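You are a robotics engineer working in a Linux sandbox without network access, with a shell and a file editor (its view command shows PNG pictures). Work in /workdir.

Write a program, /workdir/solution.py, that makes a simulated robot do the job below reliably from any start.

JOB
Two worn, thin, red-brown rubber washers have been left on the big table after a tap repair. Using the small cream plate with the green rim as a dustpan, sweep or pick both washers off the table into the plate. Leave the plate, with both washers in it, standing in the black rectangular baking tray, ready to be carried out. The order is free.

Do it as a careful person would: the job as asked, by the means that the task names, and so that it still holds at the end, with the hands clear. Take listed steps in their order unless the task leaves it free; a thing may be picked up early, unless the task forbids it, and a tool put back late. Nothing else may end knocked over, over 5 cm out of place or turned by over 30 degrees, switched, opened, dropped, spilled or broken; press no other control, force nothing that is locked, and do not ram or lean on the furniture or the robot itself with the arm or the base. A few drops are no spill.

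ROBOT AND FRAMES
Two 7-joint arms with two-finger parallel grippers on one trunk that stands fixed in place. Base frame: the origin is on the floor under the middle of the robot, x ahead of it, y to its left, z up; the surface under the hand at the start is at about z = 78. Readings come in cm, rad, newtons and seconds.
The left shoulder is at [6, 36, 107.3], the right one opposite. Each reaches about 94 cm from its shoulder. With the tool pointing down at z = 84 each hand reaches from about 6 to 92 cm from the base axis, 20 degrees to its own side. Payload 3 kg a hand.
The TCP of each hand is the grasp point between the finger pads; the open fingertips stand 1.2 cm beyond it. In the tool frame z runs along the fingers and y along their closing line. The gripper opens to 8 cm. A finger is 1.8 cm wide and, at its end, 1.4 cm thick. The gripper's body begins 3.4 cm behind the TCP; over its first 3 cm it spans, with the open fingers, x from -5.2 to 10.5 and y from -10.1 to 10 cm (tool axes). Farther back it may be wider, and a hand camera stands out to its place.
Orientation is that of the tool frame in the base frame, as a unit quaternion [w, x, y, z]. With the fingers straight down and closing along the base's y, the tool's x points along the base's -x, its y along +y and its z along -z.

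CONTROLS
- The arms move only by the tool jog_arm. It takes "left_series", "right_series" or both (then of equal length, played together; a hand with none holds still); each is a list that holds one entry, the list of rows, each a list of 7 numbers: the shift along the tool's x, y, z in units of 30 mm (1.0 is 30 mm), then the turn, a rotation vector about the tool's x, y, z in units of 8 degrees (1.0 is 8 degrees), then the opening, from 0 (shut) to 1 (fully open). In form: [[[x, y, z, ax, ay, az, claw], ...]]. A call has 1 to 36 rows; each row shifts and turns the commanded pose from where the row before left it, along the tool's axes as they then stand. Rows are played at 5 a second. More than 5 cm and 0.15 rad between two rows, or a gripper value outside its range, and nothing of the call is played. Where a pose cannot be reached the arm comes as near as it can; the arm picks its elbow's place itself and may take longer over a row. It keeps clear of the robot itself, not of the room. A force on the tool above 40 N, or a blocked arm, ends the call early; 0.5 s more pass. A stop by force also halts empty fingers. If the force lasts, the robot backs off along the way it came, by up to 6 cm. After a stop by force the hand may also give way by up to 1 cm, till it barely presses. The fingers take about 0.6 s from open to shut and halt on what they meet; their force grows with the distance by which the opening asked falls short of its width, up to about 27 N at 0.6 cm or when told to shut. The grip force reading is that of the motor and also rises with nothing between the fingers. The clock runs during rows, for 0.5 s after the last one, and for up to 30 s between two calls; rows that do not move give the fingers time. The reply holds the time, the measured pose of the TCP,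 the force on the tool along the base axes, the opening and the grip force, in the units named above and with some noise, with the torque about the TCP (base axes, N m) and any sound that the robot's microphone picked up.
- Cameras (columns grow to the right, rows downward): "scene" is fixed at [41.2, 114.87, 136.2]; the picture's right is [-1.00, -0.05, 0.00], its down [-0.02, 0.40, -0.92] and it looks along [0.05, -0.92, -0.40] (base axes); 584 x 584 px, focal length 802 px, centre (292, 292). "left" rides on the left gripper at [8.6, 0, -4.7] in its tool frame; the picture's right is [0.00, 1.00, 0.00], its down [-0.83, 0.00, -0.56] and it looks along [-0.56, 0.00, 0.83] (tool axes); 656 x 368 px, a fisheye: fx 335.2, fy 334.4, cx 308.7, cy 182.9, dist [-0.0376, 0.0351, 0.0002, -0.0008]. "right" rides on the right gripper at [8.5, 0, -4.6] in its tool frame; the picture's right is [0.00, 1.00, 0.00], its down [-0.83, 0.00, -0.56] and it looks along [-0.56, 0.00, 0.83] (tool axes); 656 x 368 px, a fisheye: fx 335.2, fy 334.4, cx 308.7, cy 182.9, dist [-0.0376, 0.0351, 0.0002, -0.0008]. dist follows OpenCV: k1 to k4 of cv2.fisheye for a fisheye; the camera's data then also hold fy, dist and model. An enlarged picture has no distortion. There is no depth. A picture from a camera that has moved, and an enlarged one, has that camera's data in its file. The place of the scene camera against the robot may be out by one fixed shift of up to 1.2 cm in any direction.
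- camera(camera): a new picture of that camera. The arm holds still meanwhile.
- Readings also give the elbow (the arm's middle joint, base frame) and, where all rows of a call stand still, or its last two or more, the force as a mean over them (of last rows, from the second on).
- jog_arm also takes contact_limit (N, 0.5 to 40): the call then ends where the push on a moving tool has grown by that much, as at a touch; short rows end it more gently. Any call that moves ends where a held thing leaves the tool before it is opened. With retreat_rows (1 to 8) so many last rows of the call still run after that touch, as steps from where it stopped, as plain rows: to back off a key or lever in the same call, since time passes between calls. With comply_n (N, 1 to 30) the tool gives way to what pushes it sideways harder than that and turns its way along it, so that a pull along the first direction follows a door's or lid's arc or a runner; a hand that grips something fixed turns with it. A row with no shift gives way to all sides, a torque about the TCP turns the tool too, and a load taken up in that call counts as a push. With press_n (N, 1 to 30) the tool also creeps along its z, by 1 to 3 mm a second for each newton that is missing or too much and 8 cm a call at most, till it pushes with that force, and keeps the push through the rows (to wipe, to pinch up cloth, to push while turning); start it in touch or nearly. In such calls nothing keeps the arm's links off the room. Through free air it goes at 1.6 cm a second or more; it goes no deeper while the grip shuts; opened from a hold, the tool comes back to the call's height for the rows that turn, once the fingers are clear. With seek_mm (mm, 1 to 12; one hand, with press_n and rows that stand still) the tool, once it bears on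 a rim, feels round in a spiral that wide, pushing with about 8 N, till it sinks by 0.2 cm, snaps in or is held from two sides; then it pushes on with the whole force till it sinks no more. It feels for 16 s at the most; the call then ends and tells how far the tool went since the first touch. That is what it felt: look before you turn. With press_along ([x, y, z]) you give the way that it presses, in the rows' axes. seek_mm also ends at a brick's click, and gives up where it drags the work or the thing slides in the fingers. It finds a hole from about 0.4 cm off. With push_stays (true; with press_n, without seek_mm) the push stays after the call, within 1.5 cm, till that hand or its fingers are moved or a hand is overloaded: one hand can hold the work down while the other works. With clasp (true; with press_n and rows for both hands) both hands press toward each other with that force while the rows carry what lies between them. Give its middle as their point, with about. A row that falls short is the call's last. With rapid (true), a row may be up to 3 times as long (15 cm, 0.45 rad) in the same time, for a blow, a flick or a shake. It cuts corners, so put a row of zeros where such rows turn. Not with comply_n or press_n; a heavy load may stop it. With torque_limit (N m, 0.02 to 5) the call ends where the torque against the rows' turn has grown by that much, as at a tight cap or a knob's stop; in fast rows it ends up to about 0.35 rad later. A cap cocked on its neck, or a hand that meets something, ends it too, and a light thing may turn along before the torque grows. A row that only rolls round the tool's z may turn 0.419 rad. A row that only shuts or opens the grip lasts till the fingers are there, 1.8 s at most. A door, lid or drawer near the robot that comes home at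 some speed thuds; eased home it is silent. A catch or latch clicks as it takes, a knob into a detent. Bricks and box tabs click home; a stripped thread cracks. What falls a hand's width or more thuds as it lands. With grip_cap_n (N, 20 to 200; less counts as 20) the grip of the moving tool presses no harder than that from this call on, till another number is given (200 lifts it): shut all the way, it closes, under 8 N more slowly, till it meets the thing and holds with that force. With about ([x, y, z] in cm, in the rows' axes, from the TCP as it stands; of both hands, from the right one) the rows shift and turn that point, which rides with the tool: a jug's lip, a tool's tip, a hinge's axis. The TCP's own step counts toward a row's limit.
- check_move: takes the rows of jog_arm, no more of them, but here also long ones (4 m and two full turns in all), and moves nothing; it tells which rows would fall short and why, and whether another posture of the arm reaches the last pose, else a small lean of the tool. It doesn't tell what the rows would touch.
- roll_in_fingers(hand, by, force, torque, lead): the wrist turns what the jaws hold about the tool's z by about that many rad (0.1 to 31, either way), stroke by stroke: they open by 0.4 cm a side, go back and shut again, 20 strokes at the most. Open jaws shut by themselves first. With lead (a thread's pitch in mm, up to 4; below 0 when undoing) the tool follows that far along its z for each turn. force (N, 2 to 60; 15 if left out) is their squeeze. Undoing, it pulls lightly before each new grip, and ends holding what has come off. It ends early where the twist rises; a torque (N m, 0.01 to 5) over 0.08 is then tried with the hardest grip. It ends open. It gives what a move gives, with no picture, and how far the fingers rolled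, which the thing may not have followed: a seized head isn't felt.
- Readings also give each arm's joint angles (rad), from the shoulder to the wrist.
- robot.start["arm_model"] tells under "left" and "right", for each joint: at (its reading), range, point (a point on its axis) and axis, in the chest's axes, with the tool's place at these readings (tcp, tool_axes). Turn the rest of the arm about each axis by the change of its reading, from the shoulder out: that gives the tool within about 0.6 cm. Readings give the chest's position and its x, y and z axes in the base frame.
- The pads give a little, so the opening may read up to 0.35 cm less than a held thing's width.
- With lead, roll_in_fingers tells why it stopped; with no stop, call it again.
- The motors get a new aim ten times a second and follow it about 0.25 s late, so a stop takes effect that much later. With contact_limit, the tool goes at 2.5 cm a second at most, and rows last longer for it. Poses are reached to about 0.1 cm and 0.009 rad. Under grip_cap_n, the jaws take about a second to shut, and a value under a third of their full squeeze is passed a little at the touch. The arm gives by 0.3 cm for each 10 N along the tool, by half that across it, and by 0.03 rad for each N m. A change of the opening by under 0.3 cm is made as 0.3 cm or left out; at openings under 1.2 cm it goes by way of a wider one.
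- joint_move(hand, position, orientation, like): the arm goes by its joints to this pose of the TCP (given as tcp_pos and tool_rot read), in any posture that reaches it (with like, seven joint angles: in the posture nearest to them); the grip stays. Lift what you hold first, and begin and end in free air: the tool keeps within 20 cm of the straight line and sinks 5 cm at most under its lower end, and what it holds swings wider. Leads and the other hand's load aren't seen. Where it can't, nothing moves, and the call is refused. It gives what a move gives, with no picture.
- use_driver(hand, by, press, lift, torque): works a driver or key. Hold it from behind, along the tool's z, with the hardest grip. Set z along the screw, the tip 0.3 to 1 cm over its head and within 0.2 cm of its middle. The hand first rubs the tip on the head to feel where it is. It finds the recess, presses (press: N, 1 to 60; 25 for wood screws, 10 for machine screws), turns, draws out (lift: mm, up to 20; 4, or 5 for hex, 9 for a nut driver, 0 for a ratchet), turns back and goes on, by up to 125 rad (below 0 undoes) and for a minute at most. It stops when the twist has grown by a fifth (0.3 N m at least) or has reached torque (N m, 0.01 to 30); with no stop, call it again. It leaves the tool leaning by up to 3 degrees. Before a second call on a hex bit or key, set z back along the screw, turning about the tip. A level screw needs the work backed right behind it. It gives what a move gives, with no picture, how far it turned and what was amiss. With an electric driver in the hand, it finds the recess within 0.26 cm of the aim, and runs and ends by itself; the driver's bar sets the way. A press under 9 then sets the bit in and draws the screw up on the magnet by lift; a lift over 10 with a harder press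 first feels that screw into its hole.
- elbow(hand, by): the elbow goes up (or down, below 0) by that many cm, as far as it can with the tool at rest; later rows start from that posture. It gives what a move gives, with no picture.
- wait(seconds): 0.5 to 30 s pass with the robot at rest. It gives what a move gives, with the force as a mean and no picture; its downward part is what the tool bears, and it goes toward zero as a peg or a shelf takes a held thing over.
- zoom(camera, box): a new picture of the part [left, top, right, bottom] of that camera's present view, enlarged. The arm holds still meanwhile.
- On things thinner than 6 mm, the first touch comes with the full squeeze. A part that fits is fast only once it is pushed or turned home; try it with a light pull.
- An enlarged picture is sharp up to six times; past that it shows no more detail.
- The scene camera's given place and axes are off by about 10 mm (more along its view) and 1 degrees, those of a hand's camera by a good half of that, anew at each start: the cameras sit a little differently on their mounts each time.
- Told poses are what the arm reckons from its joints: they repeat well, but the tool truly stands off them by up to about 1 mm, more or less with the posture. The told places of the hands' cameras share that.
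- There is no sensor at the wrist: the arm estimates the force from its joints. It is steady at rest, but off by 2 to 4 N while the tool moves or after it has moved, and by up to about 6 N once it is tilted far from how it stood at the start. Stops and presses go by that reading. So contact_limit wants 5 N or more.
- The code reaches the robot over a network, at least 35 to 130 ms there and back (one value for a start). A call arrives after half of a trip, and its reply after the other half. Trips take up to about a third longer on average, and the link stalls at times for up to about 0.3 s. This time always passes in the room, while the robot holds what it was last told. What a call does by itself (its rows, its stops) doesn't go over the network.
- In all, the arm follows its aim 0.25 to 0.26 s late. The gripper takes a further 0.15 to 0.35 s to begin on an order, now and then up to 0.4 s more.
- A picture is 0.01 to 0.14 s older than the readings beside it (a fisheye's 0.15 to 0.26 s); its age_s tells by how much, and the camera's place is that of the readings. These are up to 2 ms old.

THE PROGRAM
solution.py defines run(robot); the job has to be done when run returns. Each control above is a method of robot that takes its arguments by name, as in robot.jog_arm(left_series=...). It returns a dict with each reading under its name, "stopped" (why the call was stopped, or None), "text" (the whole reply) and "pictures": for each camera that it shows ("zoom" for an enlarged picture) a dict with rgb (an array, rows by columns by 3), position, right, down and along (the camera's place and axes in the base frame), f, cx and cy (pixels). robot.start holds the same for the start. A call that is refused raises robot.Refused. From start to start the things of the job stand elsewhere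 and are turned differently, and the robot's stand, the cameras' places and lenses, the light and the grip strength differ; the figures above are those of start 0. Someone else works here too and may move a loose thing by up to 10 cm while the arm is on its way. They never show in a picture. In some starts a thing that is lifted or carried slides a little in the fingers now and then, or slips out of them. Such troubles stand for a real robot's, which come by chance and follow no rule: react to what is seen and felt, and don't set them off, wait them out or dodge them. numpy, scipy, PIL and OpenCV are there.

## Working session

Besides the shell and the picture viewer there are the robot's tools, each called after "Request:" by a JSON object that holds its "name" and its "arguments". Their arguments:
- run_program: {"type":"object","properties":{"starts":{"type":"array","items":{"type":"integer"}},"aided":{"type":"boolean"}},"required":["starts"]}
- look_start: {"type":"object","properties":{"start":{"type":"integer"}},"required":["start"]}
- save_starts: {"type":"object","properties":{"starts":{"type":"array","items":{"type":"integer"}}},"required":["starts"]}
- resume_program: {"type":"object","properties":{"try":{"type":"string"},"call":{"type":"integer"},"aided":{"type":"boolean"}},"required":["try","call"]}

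Start 0 reads:
time: 0.0
left_tcp_pos: [50.28, 12.12, 105.82]
left_tool_rot: [0.0, 0.0, 1.0, 0.0]
left_contact_force: [0.0, 0.0, 0.0]
left_ft_torque: [0.0, 0.0, 0.0]
left_opening: 8.01
left_grip_force: 0.0
left_joint angles: [0.396, -0.119, 0.096, 2.241, 0.014, 1.018, 0.483]
left_elbow: [9.79, 33.6, 139.59]
right_tcp_pos: [44.57, -27.17, 103.63]
right_tool_rot: [-0.001, 0.001, 1.0, 0.0]
right_contact_force: [0.0, 0.0, 0.0]
right_ft_torque: [0.0, 0.0, 0.0]
right_opening: 8.01
right_grip_force: 0.1
right_joint angles: [0.127, -0.424, 0.094, 2.601, 0.049, 0.967, 0.187]
right_elbow: [0.41, -35.91, 139.5]
chest position: [-0.0, 0.01, 107.3]
chest axes: [[1.0, -0.0002, 0.0], [0.0002, 1.0, 0.0], [0.0, 0.0, 1.0]]
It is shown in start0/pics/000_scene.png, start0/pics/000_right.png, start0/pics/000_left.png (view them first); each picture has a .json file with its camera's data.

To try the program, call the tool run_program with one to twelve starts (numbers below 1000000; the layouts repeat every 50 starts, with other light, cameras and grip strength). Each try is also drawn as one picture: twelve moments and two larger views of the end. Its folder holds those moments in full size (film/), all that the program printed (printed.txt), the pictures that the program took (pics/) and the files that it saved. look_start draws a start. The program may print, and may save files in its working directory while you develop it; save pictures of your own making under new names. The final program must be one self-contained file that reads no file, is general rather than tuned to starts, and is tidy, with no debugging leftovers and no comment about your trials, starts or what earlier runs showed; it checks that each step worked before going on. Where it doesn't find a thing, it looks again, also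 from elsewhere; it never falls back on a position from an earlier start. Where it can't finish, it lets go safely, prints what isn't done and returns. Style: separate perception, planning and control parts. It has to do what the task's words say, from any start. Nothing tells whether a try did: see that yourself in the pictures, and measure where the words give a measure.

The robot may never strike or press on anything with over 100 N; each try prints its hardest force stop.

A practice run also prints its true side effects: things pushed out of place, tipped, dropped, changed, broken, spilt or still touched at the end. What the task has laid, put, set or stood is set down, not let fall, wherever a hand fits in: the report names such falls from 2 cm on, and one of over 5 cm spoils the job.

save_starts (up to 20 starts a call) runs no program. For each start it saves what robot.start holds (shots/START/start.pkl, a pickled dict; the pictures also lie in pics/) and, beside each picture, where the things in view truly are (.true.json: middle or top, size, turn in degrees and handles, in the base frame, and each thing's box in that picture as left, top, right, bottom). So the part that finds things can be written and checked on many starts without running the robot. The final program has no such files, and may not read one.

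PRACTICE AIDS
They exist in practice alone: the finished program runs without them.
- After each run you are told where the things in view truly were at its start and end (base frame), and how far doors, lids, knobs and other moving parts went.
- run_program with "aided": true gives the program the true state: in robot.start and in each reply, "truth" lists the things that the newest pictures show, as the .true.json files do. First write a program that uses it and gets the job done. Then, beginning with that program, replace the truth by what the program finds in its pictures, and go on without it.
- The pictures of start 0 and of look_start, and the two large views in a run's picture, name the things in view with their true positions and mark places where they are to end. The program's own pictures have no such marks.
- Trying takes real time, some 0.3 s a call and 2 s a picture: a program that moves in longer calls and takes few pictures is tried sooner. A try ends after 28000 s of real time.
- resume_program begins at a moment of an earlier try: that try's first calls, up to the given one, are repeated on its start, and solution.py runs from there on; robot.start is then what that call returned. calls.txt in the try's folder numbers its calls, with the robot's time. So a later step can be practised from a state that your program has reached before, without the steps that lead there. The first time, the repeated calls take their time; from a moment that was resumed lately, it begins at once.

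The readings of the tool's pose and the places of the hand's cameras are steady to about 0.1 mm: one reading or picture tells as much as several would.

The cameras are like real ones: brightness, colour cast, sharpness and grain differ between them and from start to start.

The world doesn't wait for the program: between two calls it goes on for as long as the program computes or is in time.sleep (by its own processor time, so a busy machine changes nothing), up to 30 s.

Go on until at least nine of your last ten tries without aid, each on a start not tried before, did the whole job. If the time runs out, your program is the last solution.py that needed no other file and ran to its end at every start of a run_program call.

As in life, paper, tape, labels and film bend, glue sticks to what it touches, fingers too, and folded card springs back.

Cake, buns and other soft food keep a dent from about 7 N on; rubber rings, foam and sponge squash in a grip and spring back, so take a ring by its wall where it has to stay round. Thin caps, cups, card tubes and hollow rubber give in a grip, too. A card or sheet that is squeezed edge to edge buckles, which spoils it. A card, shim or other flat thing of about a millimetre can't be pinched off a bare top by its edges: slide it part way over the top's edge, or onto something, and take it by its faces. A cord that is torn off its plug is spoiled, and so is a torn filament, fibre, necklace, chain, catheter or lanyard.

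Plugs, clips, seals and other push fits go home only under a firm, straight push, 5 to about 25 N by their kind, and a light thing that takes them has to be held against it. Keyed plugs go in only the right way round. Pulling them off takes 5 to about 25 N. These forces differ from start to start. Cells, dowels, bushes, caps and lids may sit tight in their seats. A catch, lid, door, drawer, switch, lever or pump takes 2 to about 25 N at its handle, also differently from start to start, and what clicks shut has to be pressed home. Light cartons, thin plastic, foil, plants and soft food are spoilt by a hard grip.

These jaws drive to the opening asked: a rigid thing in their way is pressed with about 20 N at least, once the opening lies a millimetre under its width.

```bash
cd /workdir; ls -laR . | head -50; cat start0/pics/*.json; nproc; free -g; python3 -c "import cv2, numpy, scipy; print(cv2.__version__, numpy.__version__, scipy.__version__)"
```

```text
.:
total 16
drwxr-xr-x  4 agent agent 4096 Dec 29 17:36 .
drwxr-xr-x 22 root  root  4096 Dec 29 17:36 ..
drwxr-xr-x  2 agent agent 4096 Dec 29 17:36 pics
drwxr-xr-x  3 agent agent 4096 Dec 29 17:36 start0

./pics:
total 8
drwxr-xr-x 2 agent agent 4096 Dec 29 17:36 .
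drwxr-xr-x 4 agent agent 4096 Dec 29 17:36 ..

./start0:
total 12
drwxr-xr-x 3 agent agent 4096 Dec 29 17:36 .
drwxr-xr-x 4 agent agent 4096 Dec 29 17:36 ..
drwxr-xr-x 2 agent agent 4096 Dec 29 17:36 pics

./start0/pics:
total 1216
drwxr-xr-x 2 agent agent   4096 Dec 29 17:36 .
drwxr-xr-x 3 agent agent   4096 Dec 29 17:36 ..
-rw-r--r-- 1 agent agent    267 Jan  1  1970 000_left.json
-rw-r--r-- 1 agent agent 371708 Jan  1  1970 000_left.png
-rw-r--r-- 1 agent agent    270 Jan  1  1970 000_right.json
-rw-r--r-- 1 agent agent 306014 Jan  1  1970 000_right.png
-rw-r--r-- 1 agent agent    196 Jan  1  1970 000_scene.json
-rw-r--r-- 1 agent agent 541577 Jan  1  1970 000_scene.png
{"position": [41.7, 12.19, 110.62], "right": [0.0006, 1.0, 0.001], "down": [0.8268, -0.001, 0.5625], "along": [0.5625, 0.0005, -0.8268], "f": 335.2, "cx": 308.7, "cy": 182.9, "fy": 334.4, "dist": [-0.0376, 0.0351, 0.0002, -0.0008], "model": "fisheye", "age_s": 0.232}{"position": [36.11, -27.17, 108.16], "right": [0.0018, 1.0, 0.0021], "down": [0.828, -0.0027, 0.5606], "along": [0.5606, 0.0007, -0.8281], "f": 335.2, "cx": 308.7, "cy": 182.9, "fy": 334.4, "dist": [-0.0376, 0.0351, 0.0002, -0.0008], "model": "fisheye", "age_s": 0.151}{"position": [41.2, 114.87, 136.2], "right": [-0.9985, -0.0548, 0.0], "down": [-0.0218, 0.3972, -0.9175], "along": [0.0503, -0.9161, -0.3978], "f": 802.3, "cx": 292.0, "cy": 292.0, "age_s": 0.041}2
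               total        used        free      shared  buff/cache   available
Mem:               3           0           3           0           0           3
Swap:              0           0           0
4.12.0 2.3.5 1.16.1
```

View /workdir/start0/pics/000_scene.png

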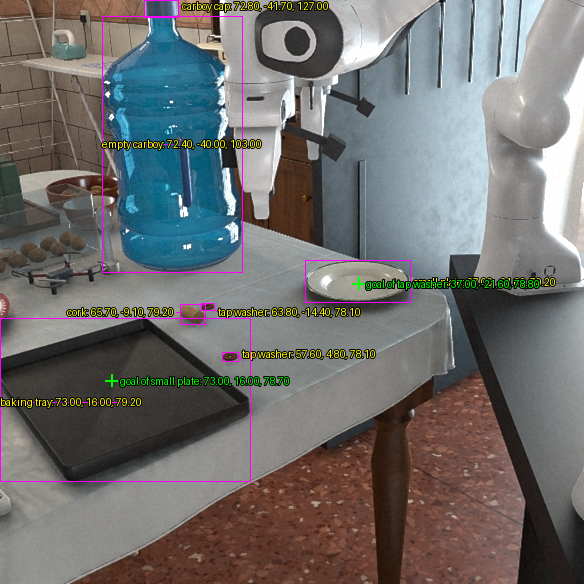

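View /workdir/start0/pics/000_right.png

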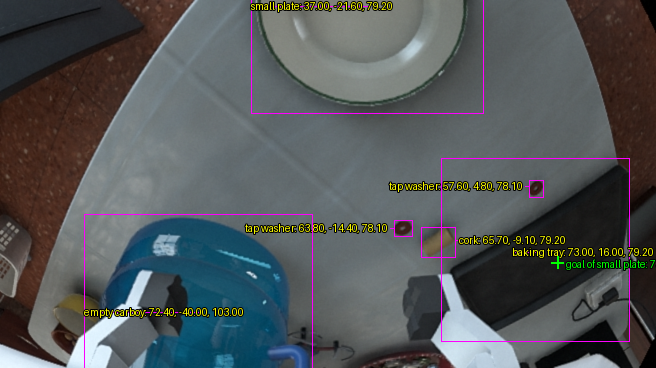

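View /workdir/start0/pics/000_left.png

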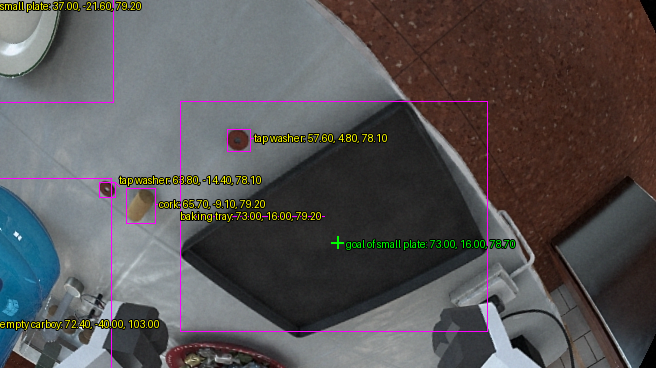

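Request:
{"name": "save_starts", "arguments": {"starts": [0,1,2,3,4,5,6,7,8,9,10,11,12,13,14,15,16,17,18,19]}}

```text
shots/0: start.pkl, pics/000_scene.true.json, pics/000_right.true.json, pics/000_left.true.json
shots/1: start.pkl, pics/000_scene.true.json, pics/000_right.true.json, pics/000_left.true.json
shots/2: start.pkl, pics/000_scene.true.json, pics/000_right.true.json, pics/000_left.true.json
shots/3: start.pkl, pics/000_scene.true.json, pics/000_right.true.json, pics/000_left.true.json
shots/4: start.pkl, pics/000_scene.true.json, pics/000_right.true.json, pics/000_left.true.json
shots/5: start.pkl, pics/000_scene.true.json, pics/000_right.true.json, pics/000_left.true.json
shots/6: start.pkl, pics/000_scene.true.json, pics/000_right.true.json, pics/000_left.true.json
shots/7: start.pkl, pics/000_scene.true.json, pics/000_right.true.json, pics/000_left.true.json
shots/8: start.pkl, pics/000_scene.true.json, pics/000_right.true.json, pics/000_left.true.json
shots/9: start.pkl, pics/000_scene.true.json, pics/000_right.true.json, pics/000_left.true.json
shots/10: start.pkl, pics/000_scene.true.json, pics/000_right.true.json, pics/000_left.true.json
shots/11: start.pkl, pics/000_scene.true.json, pics/000_right.true.json, pics/000_left.true.json
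shots/12: start.pkl, pics/000_scene.true.json, pics/000_right.true.json, pics/000_left.true.json
shots/13: start.pkl, pics/000_scene.true.json, pics/000_right.true.json, pics/000_left.true.json
shots/14: start.pkl, pics/000_scene.true.json, pics/000_right.true.json, pics/000_left.true.json
shots/15: start.pkl, pics/000_scene.true.json, pics/000_right.true.json, pics/000_left.true.json
shots/16: start.pkl, pics/000_scene.true.json, pics/000_right.true.json, pics/000_left.true.json
shots/17: start.pkl, pics/000_scene.true.json, pics/000_right.true.json, pics/000_left.true.json
shots/18: start.pkl, pics/000_scene.true.json, pics/000_right.true.json, pics/000_left.true.json
shots/19: start.pkl, pics/000_scene.true.json, pics/000_right.true.json, pics/000_left.true.json
```

```bash
cd /workdir; ls shots/0 shots/0/pics; cat shots/0/pics/000_scene.true.json; echo; cat shots/0/pics/000_left.true.json; echo; python3 -c "
import pickle
d=pickle.load(open('shots/0/start.pkl','rb'))
for k,v in d.items():
    if k=='pictures':
        for c,p in v.items():
            print(c,{a:(b if a!='rgb' else b.shape) for a,b in p.items()})
    else: print(k,':',v)
"
```

```text
shots/0:
pics
start.pkl

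shots/0/pics:
000_left.json
000_left.png
000_left.true.json
000_right.json
000_right.png
000_right.true.json
000_scene.json
000_scene.png
000_scene.true.json
{"time_s": 0.0, "things": [{"name": "tap washer", "centre": [57.6, 4.8, 78.1], "size": [2.4, 2.3, 0.3], "yaw": -25.0, "tilt": 0, "foot_top_z": [78.0, 78.3], "box": [222, 352, 238, 361]}, {"name": "small plate", "centre": [37.0, -21.6, 79.2], "size": [19.0, 19.0, 2.4], "yaw": -133.0, "tilt": 0, "foot_top_z": [78.0, 80.4], "box": [305, 260, 410, 302]}, {"name": "tap washer", "centre": [63.8, -14.4, 78.1], "size": [2.4, 2.3, 0.3], "yaw": 45.0, "tilt": 0, "foot_top_z": [78.0, 78.3], "box": [201, 303, 214, 310]}, {"name": "baking tray", "centre": [73.0, 16.0, 79.2], "size": [34.0, 26.0, 2.5], "yaw": -53.0, "tilt": 0, "foot_top_z": [78.0, 80.5], "box": [0, 318, 250, 481]}, {"name": "empty carboy", "centre": [72.4, -40.0, 103.0], "size": [28.6, 23.8, 50.0], "yaw": 103.0, "tilt": 0, "foot_top_z": [78.0, 128.0], "box": [102, 16, 242, 272]}, {"name": "cork", "centre": [65.7, -9.1, 79.2], "size": [2.4, 2.4, 4.2], "yaw": 45.0, "tilt": 90, "foot_top_z": [77.7, 80.6], "box": [180, 304, 205, 324]}, {"name": "carboy cap", "centre": [72.8, -41.7, 127.0], "size": [6.2, 6.0, 2.8], "yaw": 45.0, "tilt": 0, "foot_top_z": [125.6, 128.4], "box": [144, 0, 178, 17]}]}
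{"time_s": 0.0, "things": [{"name": "tap washer", "centre": [57.6, 4.8, 78.1], "size": [2.4, 2.3, 0.3], "yaw": -25.0, "tilt": 0, "foot_top_z": [78.0, 78.3], "box": [227, 129, 250, 151]}, {"name": "small plate", "centre": [37.0, -21.6, 79.2], "size": [19.0, 19.0, 2.4], "yaw": -133.0, "tilt": 0, "foot_top_z": [78.0, 80.4], "box": [-69, -133, 113, 102]}, {"name": "tap washer", "centre": [63.8, -14.4, 78.1], "size": [2.4, 2.3, 0.3], "yaw": 45.0, "tilt": 0, "foot_top_z": [78.0, 78.3], "box": [99, 182, 115, 197]}, {"name": "baking tray", "centre": [73.0, 16.0, 79.2], "size": [34.0, 26.0, 2.5], "yaw": -53.0, "tilt": 0, "foot_top_z": [78.0, 80.5], "box": [180, 101, 487, 331]}, {"name": "empty carboy", "centre": [72.4, -40.0, 103.0], "size": [28.6, 23.8, 50.0], "yaw": 103.0, "tilt": 0, "foot_top_z": [78.0, 128.0], "box": [-75, 178, 111, 466]}, {"name": "cork", "centre": [65.7, -9.1, 79.2], "size": [2.4, 2.4, 4.2], "yaw": 45.0, "tilt": 90, "foot_top_z": [77.7, 80.6], "box": [126, 188, 155, 223]}, {"name": "carboy cap", "centre": [72.8, -41.7, 127.0], "size": [6.2, 6.0, 2.8], "yaw": 45.0, "tilt": 0, "foot_top_z": [125.6, 128.4]}]}
stopped : None
text : time: 0.0
left_tcp_pos: [50.28, 12.12, 105.82]
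left_tool_rot: [0.0, 0.0, 1.0, 0.0]
left_contact_force: [0.0, 0.0, 0.0]
left_ft_torque: [0.0, 0.0, 0.0]
left_opening: 8.01
left_grip_force: 0.0
left_joint angles: [0.396, -0.119, 0.096, 2.241, 0.014, 1.018, 0.483]
left_elbow: [9.79, 33.6, 139.59]
right_tcp_pos: [44.57, -27.17, 103.63]
right_tool_rot: [-0.001, 0.001, 1.0, 0.0]
right_contact_force: [0.0, 0.0, 0.0]
right_ft_torque: [0.0, 0.0, 0.0]
right_opening: 8.01
right_grip_force: 0.1
right_joint angles: [0.127, -0.424, 0.094, 2.601, 0.049, 0.967, 0.187]
right_elbow: [0.41, -35.91, 139.5]
chest position: [-0.0, 0.01, 107.3]
chest axes: [[1.0, -0.0002, 0.0], [0.0002, 1.0, 0.0], [0.0, 0.0, 1.0]]
time : 0.0
left_tcp_pos : [50.28, 12.12, 105.82]
left_tool_rot : [0.0, 0.0, 1.0, 0.0]
left_contact_force : [0.0, 0.0, 0.0]
left_ft_torque : [0.0, 0.0, 0.0]
left_opening : 8.01
left_grip_force : 0.0
left_joint angles : [0.396, -0.119, 0.096, 2.241, 0.014, 1.018, 0.483]
left_elbow : [9.79, 33.6, 139.59]
right_tcp_pos : [44.57, -27.17, 103.63]
right_tool_rot : [-0.001, 0.001, 1.0, 0.0]
right_contact_force : [0.0, 0.0, 0.0]
right_ft_torque : [0.0, 0.0, 0.0]
right_opening : 8.01
right_grip_force : 0.1
right_joint angles : [0.127, -0.424, 0.094, 2.601, 0.049, 0.967, 0.187]
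right_elbow : [0.41, -35.91, 139.5]
chest position : [-0.0, 0.01, 107.3]
chest axes : [[1.0, -0.0002, 0.0], [0.0002, 1.0, 0.0], [0.0, 0.0, 1.0]]
scene {'position': array([ 41.2 , 114.87, 136.2 ]), 'right': array([-0.9985, -0.0548,  0.    ]), 'down': array([-0.0218,  0.3972, -0.9175]), 'along': array([ 0.0503, -0.9161, -0.3978]), 'f': 802.3, 'cx': 292.0, 'cy': 292.0, 'age_s': 0.041, 'rgb': (584, 584, 3)}
right {'position': array([ 36.11, -27.17, 108.16]), 'right': array([0.0018, 1.    , 0.0021]), 'down': array([ 0.828 , -0.0027,  0.5606]), 'along': array([ 5.606e-01,  7.000e-04, -8.281e-01]), 'f': 335.2, 'cx': 308.7, 'cy': 182.9, 'fy': 334.4, 'dist': array([-0.0376,  0.0351,  0.0002, -0.0008]), 'model': 'fisheye', 'age_s': 0.151, 'rgb': (368, 656, 3)}
left {'position': array([ 41.7 ,  12.19, 110.62]), 'right': array([6.e-04, 1.e+00, 1.e-03]), 'down': array([ 0.8268, -0.001 ,  0.5625]), 'along': array([ 5.625e-01,  5.000e-04, -8.268e-01]), 'f': 335.2, 'cx': 308.7, 'cy': 182.9, 'fy': 334.4, 'dist': array([-0.0376,  0.0351,  0.0002, -0.0008]), 'model': 'fisheye', 'age_s': 0.232, 'rgb': (368, 656, 3)}
arm_model : {'left': {'at': [0.39584, -0.11816, 0.09582, 2.24083, 0.01326, 1.01823, 0.48381], 'range': [[-2.86234, 2.86234], [-1.72788, 1.72788], [-2.86234, 2.86234], [0.10472, 3.03687], [-2.86234, 2.86234], [-0.57596, 3.12414], [-3.64774, 2.07694]], 'point': [[6.0, 36.0, 0.0], [6.0, 36.0, 0.0], [2.57, 37.44, 31.38], [9.79, 33.56, 32.35], [42.5, 16.24, 19.22], [42.5, 16.24, 19.22], [50.29, 12.14, 8.52]], 'axis': [[0.0, 0.0, -1.0], [0.3857, 0.9226, 0.0], [0.1087, -0.0454, -0.993], [0.4715, 0.8818, 0.0113], [-0.7534, 0.3962, 0.5248], [0.4654, 0.8851, 0.0], [-0.0001, 0.0, 1.0]], 'slides': [False, False, False, False, False, False, False], 'tcp': [50.29, 12.14, -1.48], 'tool_axes':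 [[-1.0, 0.0002, -0.0001], [0.0002, 1.0, 0.0], [0.0001, 0.0, -1.0]]}, 'right': {'at': [0.12723, -0.42412, 0.09512, 2.60002, 0.04887, 0.96639, 0.18745], 'range': [[-2.86234, 2.86234], [-1.72788, 1.72788], [-2.86234, 2.86234], [0.10472, 3.03687], [-2.86234, 2.86234], [-0.57596, 3.12414], [-3.64774, 2.07694]], 'point': [[6.0, -36.0, 0.0], [6.0, -36.0, 0.0], [-6.9, -37.65, 28.8], [0.43, -35.92, 32.18], [35.98, -28.8, 17.07], [35.98, -28.8, 17.07], [44.6, -27.17, 6.35]], 'axis': [[0.0, 0.0, 1.0], [-0.1269, 0.9919, 0.0], [-0.4081, -0.0522, 0.9114], [-0.2122, 0.9765, -0.0391], [0.8074, 0.1526, -0.5699], [-0.1851, 0.9827, 0.001], [-0.0022, 0.0006, -1.0]], 'slides': [False, False, False, False, False, False, False], 'tcp': [44.58, -27.16, -3.65], 'tool_axes': [[-1.0, 0.0014, 0.0022], [0.0014, 1.0, 0.0006], [-0.0022, 0.0006, -1.0]]}}
```

Request:
{"name": "save_starts", "arguments": {"starts": [20,21,22,23,24,25,26,27,28,29]}}

```text
shots/20: start.pkl, pics/000_scene.true.json, pics/000_right.true.json, pics/000_left.true.json
shots/21: start.pkl, pics/000_scene.true.json, pics/000_right.true.json, pics/000_left.true.json
shots/22: start.pkl, pics/000_scene.true.json, pics/000_right.true.json, pics/000_left.true.json
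shots/23: start.pkl, pics/000_scene.true.json, pics/000_right.true.json, pics/000_left.true.json
shots/24: start.pkl, pics/000_scene.true.json, pics/000_right.true.json, pics/000_left.true.json
shots/25: start.pkl, pics/000_scene.true.json, pics/000_right.true.json, pics/000_left.true.json
shots/26: start.pkl, pics/000_scene.true.json, pics/000_right.true.json, pics/000_left.true.json
shots/27: start.pkl, pics/000_scene.true.json, pics/000_right.true.json, pics/000_left.true.json
shots/28: start.pkl, pics/000_scene.true.json, pics/000_right.true.json, pics/000_left.true.json
shots/29: start.pkl, pics/000_scene.true.json, pics/000_right.true.json, pics/000_left.true.json
```

```bash
cd /workdir; mkdir -p dev; cat > dev/lay.py <<'E'
import pickle, json, glob, os, sys
import numpy as np
for s in sorted(int(x) for x in os.listdir('shots')):
    d=pickle.load(open(f'shots/{s}/start.pkl','rb'))
    T={}
    for c in ('scene','left','right'):
        for t in json.load(open(f'shots/{s}/pics/000_{c}.true.json'))['things']:
            k=(t['name'],tuple(t['centre']))
            T.setdefault(k,[t,''])
            T[k][1]+=c[0]
    print('==',s,'L',d['left_tcp_pos'],d['left_tool_rot'],'R',d['right_tcp_pos'],d['right_tool_rot'],'chest',d['chest position'],'cam',d['pictures']['scene']['position'],d['pictures']['scene']['f'])
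    for k in sorted(T):
        t,c=T[k]
        print('    ',t['name'],t['centre'],t['size'],t['yaw'],t['foot_top_z'],c)
E
python3 dev/lay.py
```

```text
== 0 L [50.28, 12.12, 105.82] [0.0, 0.0, 1.0, 0.0] R [44.57, -27.17, 103.63] [-0.001, 0.001, 1.0, 0.0] chest [-0.0, 0.01, 107.3] cam [ 41.2  114.87 136.2 ] 802.3
     baking tray [73.0, 16.0, 79.2] [34.0, 26.0, 2.5] -53.0 [78.0, 80.5] slr
     carboy cap [72.8, -41.7, 127.0] [6.2, 6.0, 2.8] 45.0 [125.6, 128.4] slr
     cork [65.7, -9.1, 79.2] [2.4, 2.4, 4.2] 45.0 [77.7, 80.6] slr
     empty carboy [72.4, -40.0, 103.0] [28.6, 23.8, 50.0] 103.0 [78.0, 128.0] slr
     small plate [37.0, -21.6, 79.2] [19.0, 19.0, 2.4] -133.0 [78.0, 80.4] slr
     tap washer [57.6, 4.8, 78.1] [2.4, 2.3, 0.3] -25.0 [78.0, 78.3] slr
     tap washer [63.8, -14.4, 78.1] [2.4, 2.3, 0.3] 45.0 [78.0, 78.3] slr
== 1 L [64.73, 24.44, 106.0] [0.0, -0.001, 1.0, 0.0] R [51.6, -21.47, 101.44] [0.001, 0.0, 1.0, 0.0] chest [0.0, -0.01, 107.29] cam [142.92 -18.32 107.82] 648.1
     baking tray [81.1, 13.6, 79.2] [34.0, 26.0, 2.5] 136.0 [78.0, 80.5] slr
     cork [72.8, -9.1, 79.2] [2.4, 2.4, 4.2] 45.0 [77.7, 80.6] slr
     disc player plug [92.3, 42.1, 81.2] [3.6, 4.0, 4.3] 45.0 [79.0, 83.3] slr
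     empty carboy [79.5, -40.0, 103.0] [28.6, 23.8, 50.0] 103.0 [78.0, 128.0] slr
     small plate [48.9, -21.7, 79.2] [19.0, 19.0, 2.4] 176.0 [78.0, 80.4] slr
     tap washer [54.5, -2.6, 78.1] [2.4, 2.3, 0.3] -39.0 [78.0, 78.3] slr
     tap washer [67.8, 3.9, 78.1] [2.4, 2.3, 0.3] -120.0 [78.0, 78.3] slr
== 2 L [56.85, 25.68, 100.66] [0.001, -0.001, 1.0, -0.001] R [51.97, -24.92, 105.34] [0.0, -0.001, 1.0, 0.0] chest [0.01, 0.03, 107.3] cam [139.11 -26.04 111.25] 562.4
     baking tray [82.4, 15.8, 79.2] [34.0, 26.0, 2.5] 126.0 [78.0, 80.5] slr
     cork [69.2, -12.7, 79.2] [2.4, 2.4, 4.2] 45.0 [77.7, 80.6] slr
     disc player plug [88.8, 38.5, 81.2] [3.6, 4.0, 4.3] 45.0 [79.0, 83.3] slr
     empty carboy [76.0, -43.5, 103.0] [28.6, 23.8, 50.0] 103.0 [78.0, 128.0] slr
     glass stopper [89.5, -36.1, 84.7] [3.8, 3.8, 13.5] 45.0 [78.0, 91.5] slr
     small plate [52.2, -19.8, 79.2] [19.0, 19.0, 2.4] -54.0 [78.0, 80.4] slr
     tap washer [47.0, 2.7, 78.1] [2.4, 2.3, 0.3] 149.0 [78.0, 78.3] slr
     tap washer [62.2, 8.6, 78.1] [2.4, 2.3, 0.3] -32.0 [78.0, 78.3] slr
== 3 L [50.47, 27.98, 102.51] [0.0, 0.001, 1.0, 0.0] R [55.39, -14.95, 98.24] [0.0, 0.0, 1.0, 0.0] chest [-0.0, 0.01, 107.32] cam [ 97.17  77.8  122.4 ] 802.3
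     baking tray [81.2, 12.6, 79.2] [34.0, 26.0, 2.5] -122.0 [78.0, 80.5] slr
     cork [65.7, -9.1, 79.2] [2.4, 2.4, 4.2] 45.0 [77.7, 80.6] slr
     disc player plug [85.2, 42.1, 81.2] [3.6, 4.0, 4.3] 45.0 [79.0, 83.3] slr
     empty carboy [72.4, -40.0, 103.0] [28.6, 23.8, 50.0] 103.0 [78.0, 128.0] slr
     glass stopper [86.0, -32.5, 84.7] [3.8, 3.8, 13.5] 45.0 [78.0, 91.5] slr
     small plate [37.5, -18.9, 79.2] [19.0, 19.0, 2.4] -28.0 [78.0, 80.4] slr
     tap washer [47.2, 13.4, 78.1] [2.4, 2.3, 0.3] -137.0 [78.0, 78.3] slr
     tap washer [59.1, 3.5, 78.1] [2.4, 2.3, 0.3] -56.0 [78.0, 78.3] slr
     toy drone [94.3, -27.1, 79.5] [15.4, 15.4, 3.1] 49.0 [78.0, 81.1] slr
== 4 L [57.52, 25.3, 99.43] [0.0, 0.001, 1.0, 0.0] R [57.46, -13.49, 102.03] [0.0, 0.0, 1.0, 0.001] chest [-0.02, -0.0, 107.31] cam [143.81 -24.21 110.81] 594.5
     baking tray [80.3, 18.0, 79.2] [34.0, 26.0, 2.5] -41.0 [78.0, 80.5] slr
     cork [65.7, -9.1, 79.2] [2.4, 2.4, 4.2] 45.0 [77.7, 80.6] slr
     disc player plug [85.2, 42.1, 81.2] [3.6, 4.0, 4.3] 45.0 [79.0, 83.3] slr
     empty carboy [72.4, -40.0, 103.0] [28.6, 23.8, 50.0] 103.0 [78.0, 128.0] slr
     glass stopper [86.0, -32.5, 84.7] [3.8, 3.8, 13.5] 45.0 [78.0, 91.5] slr
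     small plate [35.3, -12.9, 79.2] [19.0, 19.0, 2.4] 138.0 [78.0, 80.4] slr
     tap washer [57.1, 3.3, 78.1] [2.4, 2.3, 0.3] 49.0 [78.0, 78.3] slr
     tap washer [59.2, 8.3, 78.1] [2.4, 2.3, 0.3] -107.0 [78.0, 78.3] slr
== 5 L [49.38, 19.32, 99.26] [0.0, 0.001, 1.0, 0.0] R [52.7, -17.92, 107.4] [0.0, 0.0, 1.0, 0.0] chest [0.01, 0.01, 107.3] cam [ 10.68 -73.7  106.62] 706.8
     baking tray [84.1, 9.2, 79.2] [34.0, 26.0, 2.5] -139.0 [78.0, 80.5] slr
     cork [65.7, -9.1, 79.2] [2.4, 2.4, 4.2] 45.0 [77.7, 80.6] slr
     empty carboy [72.4, -40.0, 103.0] [28.6, 23.8, 50.0] 103.0 [78.0, 128.0] slr
     glass stopper [86.0, -32.5, 84.7] [3.8, 3.8, 13.5] 45.0 [78.0, 91.5] slr
     small plate [39.9, -14.9, 79.2] [19.0, 19.0, 2.4] 172.0 [78.0, 80.4] slr
     tap washer [45.7, 2.0, 78.1] [2.4, 2.3, 0.3] 126.0 [78.0, 78.3] slr
     tap washer [60.5, 2.7, 78.1] [2.4, 2.3, 0.3] -141.0 [78.0, 78.3] slr
== 6 L [51.56, 21.08, 107.41] [0.0, 0.0, 1.0, 0.0] R [47.73, -23.86, 108.14] [0.0, 0.0, 1.0, 0.0] chest [0.03, 0.01, 107.31] cam [144.52  -6.04 124.99] 645.3
     baking tray [84.1, 14.5, 79.2] [34.0, 26.0, 2.5] -45.0 [78.0, 80.5] slr
     cork [65.7, -9.1, 79.2] [2.4, 2.4, 4.2] 45.0 [77.7, 80.6] slr
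     empty carboy [72.4, -40.0, 103.0] [28.6, 23.8, 50.0] 103.0 [78.0, 128.0] slr
     small plate [44.3, -10.3, 79.2] [19.0, 19.0, 2.4] -41.0 [78.0, 80.4] slr
     tap washer [58.8, 1.7, 78.1] [2.4, 2.3, 0.3] -40.0 [78.0, 78.3] slr
     tap washer [66.5, -3.8, 78.1] [2.4, 2.3, 0.3] -124.0 [78.0, 78.3] slr
== 7 L [60.8, 21.95, 105.06] [0.0, 0.0, 1.0, 0.0] R [43.79, -20.91, 104.62] [0.001, -0.001, 1.0, 0.0] chest [-0.01, 0.01, 107.3] cam [139.58  17.96 127.22] 596.9
     baking tray [78.1, 17.7, 79.2] [34.0, 26.0, 2.5] 142.0 [78.0, 80.5] slr
     cork [65.7, -9.1, 79.2] [2.4, 2.4, 4.2] 45.0 [77.7, 80.6] slr
     disc player plug [85.2, 42.1, 81.2] [3.6, 4.0, 4.3] 45.0 [79.0, 83.3] slr
     empty carboy [72.4, -40.0, 103.0] [28.6, 23.8, 50.0] 103.0 [78.0, 128.0] slr
     small plate [38.6, -21.6, 79.2] [19.0, 19.0, 2.4] -83.0 [78.0, 80.4] slr
     tap washer [57.9, -7.6, 78.1] [2.4, 2.3, 0.3] -93.0 [78.0, 78.3] slr
     tap washer [60.6, 3.9, 78.1] [2.4, 2.3, 0.3] 57.0 [78.0, 78.3] slr
== 8 L [49.57, 14.08, 101.12] [0.001, 0.0, 1.0, 0.0] R [45.15, -24.58, 108.09] [0.0, 0.0, 1.0, 0.0] chest [-0.02, 0.0, 107.31] cam [ 66.69  77.65 123.17] 679.1
     baking tray [78.7, 9.4, 79.2] [34.0, 26.0, 2.5] 121.0 [78.0, 80.5] slr
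     cork [65.7, -16.2, 79.2] [2.4, 2.4, 4.2] 45.0 [77.7, 80.6] slr
     empty carboy [72.4, -47.0, 103.0] [28.6, 23.8, 50.0] 103.0 [78.0, 128.0] slr
     small plate [45.2, -30.9, 79.2] [19.0, 19.0, 2.4] -139.0 [78.0, 80.4] slr
     tap washer [53.0, -20.2, 78.1] [2.4, 2.3, 0.3] -37.0 [78.0, 78.3] slr
     tap washer [61.7, -1.2, 78.1] [2.4, 2.3, 0.3] 116.0 [78.0, 78.3] slr
== 9 L [50.49, 21.88, 105.01] [0.0, 0.0, 1.0, 0.0] R [59.92, -15.36, 106.35] [-0.001, 0.001, 1.0, 0.001] chest [-0.0, 0.0, 107.31] cam [ 16.39  81.76 109.99] 477.7
     baking tray [71.9, 21.4, 79.2] [34.0, 26.0, 2.5] 143.0 [78.0, 80.5] slr
     cork [65.7, -9.1, 79.2] [2.4, 2.4, 4.2] 45.0 [77.7, 80.6] slr
     empty carboy [72.4, -40.0, 103.0] [28.6, 23.8, 50.0] 103.0 [78.0, 128.0] slr
     glass stopper [86.0, -32.5, 84.7] [3.8, 3.8, 13.5] 45.0 [78.0, 91.5] slr
     small plate [41.4, -10.8, 79.2] [19.0, 19.0, 2.4] -125.0 [78.0, 80.4] slr
     tap washer [57.5, 1.9, 78.1] [2.4, 2.3, 0.3] 172.0 [78.0, 78.3] slr
     tap washer [62.6, 1.0, 78.1] [2.4, 2.3, 0.3] -89.0 [78.0, 78.3] slr
== 10 L [59.0, 22.93, 103.49] [0.0, 0.0, 1.0, 0.0] R [60.08, -26.3, 100.73] [0.0, -0.001, 1.0, 0.0] chest [-0.01, 0.01, 107.3] cam [ 13.56  75.34 126.03] 659.0
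     baking tray [63.5, 28.3, 79.2] [34.0, 26.0, 2.5] 0.0 [78.0, 80.5] slr
     cork [67.9, 5.0, 79.2] [2.4, 2.4, 4.2] 90.0 [77.7, 80.6] slr
     disc player plug [45.5, 55.0, 81.2] [3.6, 4.0, 4.3] 90.0 [79.0, 83.3] slr
     empty carboy [94.5, -12.0, 103.0] [28.6, 23.8, 50.0] 148.0 [78.0, 128.0] slr
     small plate [57.1, -25.8, 79.2] [19.0, 19.0, 2.4] 163.0 [78.0, 80.4] slr
     tap washer [45.0, -1.1, 78.1] [2.4, 2.3, 0.3] -54.0 [78.0, 78.3] slr
     tap washer [56.0, 12.2, 78.1] [2.4, 2.3, 0.3] -90.0 [78.0, 78.3] slr
     wrapped sweet [88.9, 41.5, 80.8] [5.8, 2.4, 1.6] -102.0 [80.0, 81.6] slr
     wrapped sweet [89.3, 37.7, 79.2] [5.8, 2.4, 1.6] -77.0 [78.4, 80.0] slr
     wrapped sweet [90.6, 34.0, 80.8] [5.8, 2.4, 1.6] -52.0 [80.0, 81.6] slr
     wrapped sweet [92.4, 38.1, 82.4] [5.8, 2.4, 1.6] -98.0 [81.6, 83.2] slr
     wrapped sweet [92.4, 39.5, 79.2] [5.8, 2.4, 1.6] -89.0 [78.4, 80.0] slr
     wrapped sweet [92.5, 38.8, 80.8] [5.8, 2.4, 1.6] -80.0 [80.0, 81.6] slr
     wrapped sweet [93.8, 32.0, 79.2] [5.8, 2.4, 1.6] -28.0 [78.4, 80.0] slr
== 11 L [48.52, 22.76, 99.35] [0.002, -0.003, 1.0, -0.001] R [53.76, -20.34, 109.02] [0.0, 0.001, 1.0, 0.001] chest [0.0, 0.01, 107.3] cam [133.85 -27.59 116.13] 529.5
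     baking tray [80.6, 15.5, 79.2] [34.0, 26.0, 2.5] 45.0 [78.0, 80.5] slr
     cork [65.7, -9.1, 79.2] [2.4, 2.4, 4.2] 45.0 [77.7, 80.6] slr
     disc player plug [85.2, 42.1, 81.2] [3.6, 4.0, 4.3] 45.0 [79.0, 83.3] slr
     empty carboy [72.4, -40.0, 103.0] [28.6, 23.8, 50.0] 103.0 [78.0, 128.0] slr
     glass stopper [86.0, -32.5, 84.7] [3.8, 3.8, 13.5] 45.0 [78.0, 91.5] slr
     small plate [39.0, -10.2, 79.2] [19.0, 19.0, 2.4] -170.0 [78.0, 80.4] slr
     tap washer [46.2, 9.0, 78.1] [2.4, 2.3, 0.3] -20.0 [78.0, 78.3] slr
     tap washer [56.9, 8.1, 78.1] [2.4, 2.3, 0.3] 5.0 [78.0, 78.3] slr
== 12 L [59.22, 23.72, 98.45] [0.0, 0.0, 1.0, 0.0] R [59.22, -18.19, 105.01] [0.0, 0.0, 1.0, 0.0] chest [-0.01, -0.01, 107.31] cam [ 31.18  89.01 106.88] 470.8
     baking tray [78.6, 16.5, 79.2] [34.0, 26.0, 2.5] 52.0 [78.0, 80.5] slr
     cork [65.7, -9.1, 79.2] [2.4, 2.4, 4.2] 45.0 [77.7, 80.6] slr
     disc player plug [85.2, 42.1, 81.2] [3.6, 4.0, 4.3] 45.0 [79.0, 83.3] slr
     empty carboy [72.4, -40.0, 103.0] [28.6, 23.8, 50.0] 103.0 [78.0, 128.0] slr
     glass stopper [86.0, -32.5, 84.7] [3.8, 3.8, 13.5] 45.0 [78.0, 91.5] slr
     small plate [38.5, -10.8, 79.2] [19.0, 19.0, 2.4] 144.0 [78.0, 80.4] slr
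     tap washer [57.2, 7.6, 78.1] [2.4, 2.3, 0.3] 173.0 [78.0, 78.3] slr
     tap washer [58.4, -1.7, 78.1] [2.4, 2.3, 0.3] -10.0 [78.0, 78.3] slr
     toy drone [94.3, -27.1, 79.5] [15.4, 15.4, 3.1] 49.0 [78.0, 81.1] slr
== 13 L [51.51, 18.31, 106.13] [0.0, 0.0, 1.0, 0.0] R [56.68, -28.22, 98.21] [0.0, 0.0, 1.0, 0.0] chest [-0.01, -0.01, 107.3] cam [141.94 -10.65 121.38] 593.5
     baking tray [77.9, 14.2, 79.2] [34.0, 26.0, 2.5] 141.0 [78.0, 80.5] slr
     cork [69.2, -12.7, 79.2] [2.4, 2.4, 4.2] 45.0 [77.7, 80.6] slr
     empty carboy [76.0, -43.5, 103.0] [28.6, 23.8, 50.0] 103.0 [78.0, 128.0] slr
     glass stopper [89.5, -36.1, 84.7] [3.8, 3.8, 13.5] 45.0 [78.0, 91.5] slr
     small plate [36.2, -15.7, 79.2] [19.0, 19.0, 2.4] 35.0 [78.0, 80.4] slr
     tap washer [55.2, 0.6, 78.1] [2.4, 2.3, 0.3] 87.0 [78.0, 78.3] slr
     tap washer [69.4, -4.4, 78.1] [2.4, 2.3, 0.3] -31.0 [78.0, 78.3] slr
== 14 L [58.69, 23.07, 104.53] [0.0, 0.0, 1.0, 0.0] R [52.84, -22.45, 102.05] [0.0, 0.0, 1.0, -0.001] chest [0.01, 0.01, 107.31] cam [ 66.47  90.96 110.73] 579.8
     baking tray [82.0, 12.1, 79.2] [34.0, 26.0, 2.5] 51.0 [78.0, 80.5] slr
     carboy cap [72.8, -41.7, 127.0] [6.2, 6.0, 2.8] 45.0 [125.6, 128.4] slr
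     cork [65.7, -9.1, 79.2] [2.4, 2.4, 4.2] 45.0 [77.7, 80.6] slr
     disc player plug [85.2, 42.1, 81.2] [3.6, 4.0, 4.3] 45.0 [79.0, 83.3] slr
     empty carboy [72.4, -40.0, 103.0] [28.6, 23.8, 50.0] 103.0 [78.0, 128.0] slr
     glass stopper [86.0, -32.5, 84.7] [3.8, 3.8, 13.5] 45.0 [78.0, 91.5] slr
     small plate [35.8, -18.7, 79.2] [19.0, 19.0, 2.4] 71.0 [78.0, 80.4] slr
     tap washer [45.7, 11.4, 78.1] [2.4, 2.3, 0.3] -117.0 [78.0, 78.3] slr
     tap washer [55.0, 7.5, 78.1] [2.4, 2.3, 0.3] -12.0 [78.0, 78.3] slr
== 15 L [51.36, 18.77, 103.56] [0.0, 0.001, 1.0, 0.001] R [60.95, -18.88, 109.14] [0.001, -0.001, 1.0, 0.0] chest [-0.0, 0.02, 107.29] cam [ 22.24 -78.58 129.32] 599.6
     baking tray [77.0, 14.8, 79.2] [34.0, 26.0, 2.5] 120.0 [78.0, 80.5] slr
     cork [65.7, -9.1, 79.2] [2.4, 2.4, 4.2] 45.0 [77.7, 80.6] slr
     empty carboy [72.4, -40.0, 103.0] [28.6, 23.8, 50.0] 103.0 [78.0, 128.0] slr
     glass stopper [86.0, -32.5, 84.7] [3.8, 3.8, 13.5] 45.0 [78.0, 91.5] slr
     small plate [38.2, -23.1, 79.2] [19.0, 19.0, 2.4] 128.0 [78.0, 80.4] slr
     tap washer [48.2, 5.4, 78.1] [2.4, 2.3, 0.3] -92.0 [78.0, 78.3] slr
     tap washer [58.0, 5.8, 78.1] [2.4, 2.3, 0.3] -83.0 [78.0, 78.3] slr
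== 16 L [65.19, 22.25, 107.47] [0.0, 0.001, 1.0, 0.0] R [57.94, -27.69, 104.99] [0.0, 0.0, 1.0, 0.0] chest [0.01, -0.01, 107.31] cam [ 69.26  79.19 129.87] 620.7
     baking tray [71.4, 18.8, 79.2] [34.0, 26.0, 2.5] -44.0 [78.0, 80.5] slr
     cork [65.7, -9.1, 79.2] [2.4, 2.4, 4.2] 45.0 [77.7, 80.6] slrTraceback (most recent call last):
  File "/workdir/dev/lay.py", line 14, in <module>
    print('    ',t['name'],t['centre'],t['size'],t['yaw'],t['foot_top_z'],c)
                                       ~^^^^^^^^
KeyError: 'size'
```

```bash
cd /workdir; cat > dev/lay.py <<'E'
import pickle, json, glob, os, sys
import numpy as np
lo=int(sys.argv[1]) if len(sys.argv)>1 else 0
for s in sorted(int(x) for x in os.listdir('shots')):
    if s<lo: continue
    d=pickle.load(open(f'shots/{s}/start.pkl','rb'))
    T={}
    for c in ('scene','left','right'):
        for t in json.load(open(f'shots/{s}/pics/000_{c}.true.json'))['things']:
            if 'size' not in t: 
                print('   ??',str(t)[:200]); continue
            T[(t['name'],tuple(t['centre']))]=t
    out=[]
    for k in sorted(T):
        t=T[k]
        if t['name'] in('baking tray','cork','empty carboy','small plate','tap washer'):
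            out.append(f"{t['name'].split()[-1]}({t['centre'][0]:.0f},{t['centre'][1]:.0f}"+(f",{t['yaw']:.0f}°" if t['name'] in('baking tray','cork') else '')+')')
    print(s,' '.join(out),'cam',np.round(d['pictures']['scene']['position']), d['chest position'][2])
E
python3 dev/lay.py 16
cat > dev/mont.py <<'E'
import sys, cv2, numpy as np
cam=sys.argv[1]; out=sys.argv[2]; cols=int(sys.argv[3]); ss=[int(x) for x in sys.argv[4:]]
ims=[]
for s in ss:
    im=cv2.imread(f'shots/{s}/pics/000_{cam}.png')
    cv2.putText(im,str(s),(5,25),0,0.9,(0,255,255),2)
    ims.append(im)
h=max(i.shape[0] for i in ims); w=max(i.shape[1] for i in ims)
ims=[cv2.copyMakeBorder(i,0,h-i.shape[0],0,w-i.shape[1],0) for i in ims]
while len(ims)%cols: ims.append(np.zeros_like(ims[0]))
cv2.imwrite(out,np.vstack([np.hstack(ims[i:i+cols]) for i in range(0,len(ims),cols)]))
E
python3 dev/mont.py scene dev/m1.png 3 1 3 5 8 10 15
python3 dev/mont.py right dev/m2.png 3 1 2 3 4 5 6 7 8 9 10 11 12
```

```text
   ?? {'name': 'disc player cord', 'centre': [94.0, 50.9, 89.5], 'corners': [[89.9, 58.9, 87.8], [89.1, 37.6, 79.7], [96.6, 39.6, 78.3], [99.7, 53.0, 117.0]], 'top_z': 117.0}
   ?? {'name': 'disc player cord', 'centre': [94.0, 50.9, 89.5], 'corners': [[89.9, 58.9, 87.8], [89.1, 37.6, 79.7], [96.6, 39.6, 78.3], [99.7, 53.0, 117.0]], 'top_z': 117.0, 'box': [389, 223, 604, 438]}
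   ?? {'name': 'disc player cord', 'centre': [94.0, 50.9, 89.5], 'corners': [[89.9, 58.9, 87.8], [89.1, 37.6, 79.7], [96.6, 39.6, 78.3], [99.7, 53.0, 117.0]], 'top_z': 117.0, 'box': [601, 244, 689, 307]}
16 tray(71,19,-44°) cork(66,-9,45°) carboy(72,-40) plate(37,-26) washer(45,2) washer(58,8) cam [ 69.  79. 130.] 107.31
17 tray(81,6,-131°) cork(66,-16,45°) carboy(72,-47) plate(40,-24) washer(46,-1) washer(63,-7) cam [  3. 106. 120.] 107.29
18 tray(80,28,-50°) cork(69,-6,45°) carboy(76,-36) plate(46,-20) washer(62,5) washer(73,5) cam [ 10. -75. 111.] 107.3
19 tray(74,23,139°) cork(66,-9,45°) carboy(72,-40) plate(41,-24) washer(58,9) washer(59,-2) cam [ 16. 119. 124.] 107.3
   ?? {'name': 'disc player cord', 'centre': [94.0, 50.9, 89.5], 'corners': [[89.9, 58.9, 87.8], [89.1, 37.6, 79.7], [96.6, 39.6, 78.3], [99.7, 53.0, 117.0]], 'top_z': 117.0, 'box': [0, 354, 41, 370]}
   ?? {'name': 'disc player cord', 'centre': [94.0, 50.9, 89.5], 'corners': [[89.9, 58.9, 87.8], [89.1, 37.6, 79.7], [96.6, 39.6, 78.3], [99.7, 53.0, 117.0]], 'top_z': 117.0, 'box': [364, 286, 425, 327]}
   ?? {'name': 'disc player cord', 'centre': [94.0, 50.9, 89.5], 'corners': [[89.9, 58.9, 87.8], [89.1, 37.6, 79.7], [96.6, 39.6, 78.3], [99.7, 53.0, 117.0]], 'top_z': 117.0, 'box': [546, 286, 683, 417]}
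20 tray(75,21,-134°) cork(66,-9,45°) carboy(72,-40) plate(44,-10) washer(57,-2) washer(64,2) cam [ 12.  73. 125.] 107.29
21 tray(44,58,10°) cork(53,35,90°) carboy(80,18) plate(50,6) washer(31,24) washer(34,40) cam [ 85. 102. 121.] 107.31
22 tray(82,9,37°) cork(66,-9,45°) carboy(72,-40) plate(45,-17) washer(60,-7) washer(61,14) cam [ 12. -69. 114.] 107.29
23 tray(38,60,-17°) cork(53,35,90°) carboy(80,18) plate(45,5) washer(37,32) washer(38,40) cam [  9. 117. 121.] 107.29
24 tray(54,62,-91°) cork(53,35,90°) carboy(80,18) plate(33,21) washer(37,42) washer(47,34) cam [-11. 112. 112.] 107.29
25 tray(77,20,-48°) cork(69,-6,45°) carboy(76,-36) plate(40,-5) washer(61,12) washer(64,-2) cam [137. -12. 118.] 107.32
26 tray(85,15,-47°) cork(66,-9,45°) carboy(72,-40) plate(40,-24) washer(43,9) washer(59,4) cam [138.  20. 117.] 107.31
   ?? {'name': 'disc player cord', 'centre': [94.0, 43.8, 89.5], 'corners': [[89.9, 51.9, 87.8], [89.1, 30.5, 79.7], [96.6, 32.5, 78.3], [99.7, 45.9, 117.0]], 'top_z': 117.0, 'box': [392, 0, 472, 211]}
   ?? {'name': 'speaker lead', 'centre': [97.8, 48.2, 117.0], 'corners': [[95.7, 46.6, 115.1], [95.9, 46.2, 111.7], [103.9, 52.8, 121.6], [103.9, 52.8, 121.6]], 'top_z': 121.6, 'box': [439, 0, 442, 28]}
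   ?? {'name': 'disc player cord', 'centre': [94.0, 43.8, 89.5], 'corners': [[89.9, 51.9, 87.8], [89.1, 30.5, 79.7], [96.6, 32.5, 78.3], [99.7, 45.9, 117.0]], 'top_z': 117.0, 'box': [319, 272, 524, 471]}
   ?? {'name': 'speaker lead', 'centre': [97.8, 48.2, 117.0], 'corners': [[95.7, 46.6, 115.1], [95.9, 46.2, 111.7], [103.9, 52.8, 121.6], [103.9, 52.8, 121.6]], 'top_z': 121.6}
   ?? {'name': 'disc player cord', 'centre': [94.0, 43.8, 89.5], 'corners': [[89.9, 51.9, 87.8], [89.1, 30.5, 79.7], [96.6, 32.5, 78.3], [99.7, 45.9, 117.0]], 'top_z': 117.0, 'box': [561, 222, 691, 345]}
   ?? {'name': 'speaker lead', 'centre': [97.8, 48.2, 117.0], 'corners': [[95.7, 46.6, 115.1], [95.9, 46.2, 111.7], [103.9, 52.8, 121.6], [103.9, 52.8, 121.6]], 'top_z': 121.6}
27 tray(71,16,46°) cork(66,-16,45°) carboy(72,-47) plate(47,-23) washer(44,2) washer(57,0) cam [ 18. -74. 121.] 107.32
28 tray(75,28,-134°) cork(69,-6,45°) carboy(76,-36) plate(46,-5) washer(65,-2) washer(65,6) cam [139.  11. 128.] 107.31
   ?? {'name': 'disc player cord', 'centre': [94.0, 50.9, 89.5], 'corners': [[89.9, 59.0, 87.8], [89.1, 37.6, 79.7], [96.6, 39.6, 78.3], [99.7, 53.0, 117.0]], 'top_z': 117.0, 'box': [474, 457, 584, 556]}
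   ?? {'name': 'disc player cord', 'centre': [94.0, 50.9, 89.5], 'corners': [[89.9, 59.0, 87.8], [89.1, 37.6, 79.7], [96.6, 39.6, 78.3], [99.7, 53.0, 117.0]], 'top_z': 117.0, 'box': [345, 263, 432, 307]}
   ?? {'name': 'disc player cord', 'centre': [94.0, 50.9, 89.5], 'corners': [[89.9, 59.0, 87.8], [89.1, 37.6, 79.7], [96.6, 39.6, 78.3], [99.7, 53.0, 117.0]], 'top_z': 117.0, 'box': [542, 280, 674, 406]}
29 tray(78,21,-34°) cork(66,-9,45°) carboy(72,-40) plate(41,-4) washer(56,-10) washer(68,-3) cam [172.  13. 144.] 107.31
```

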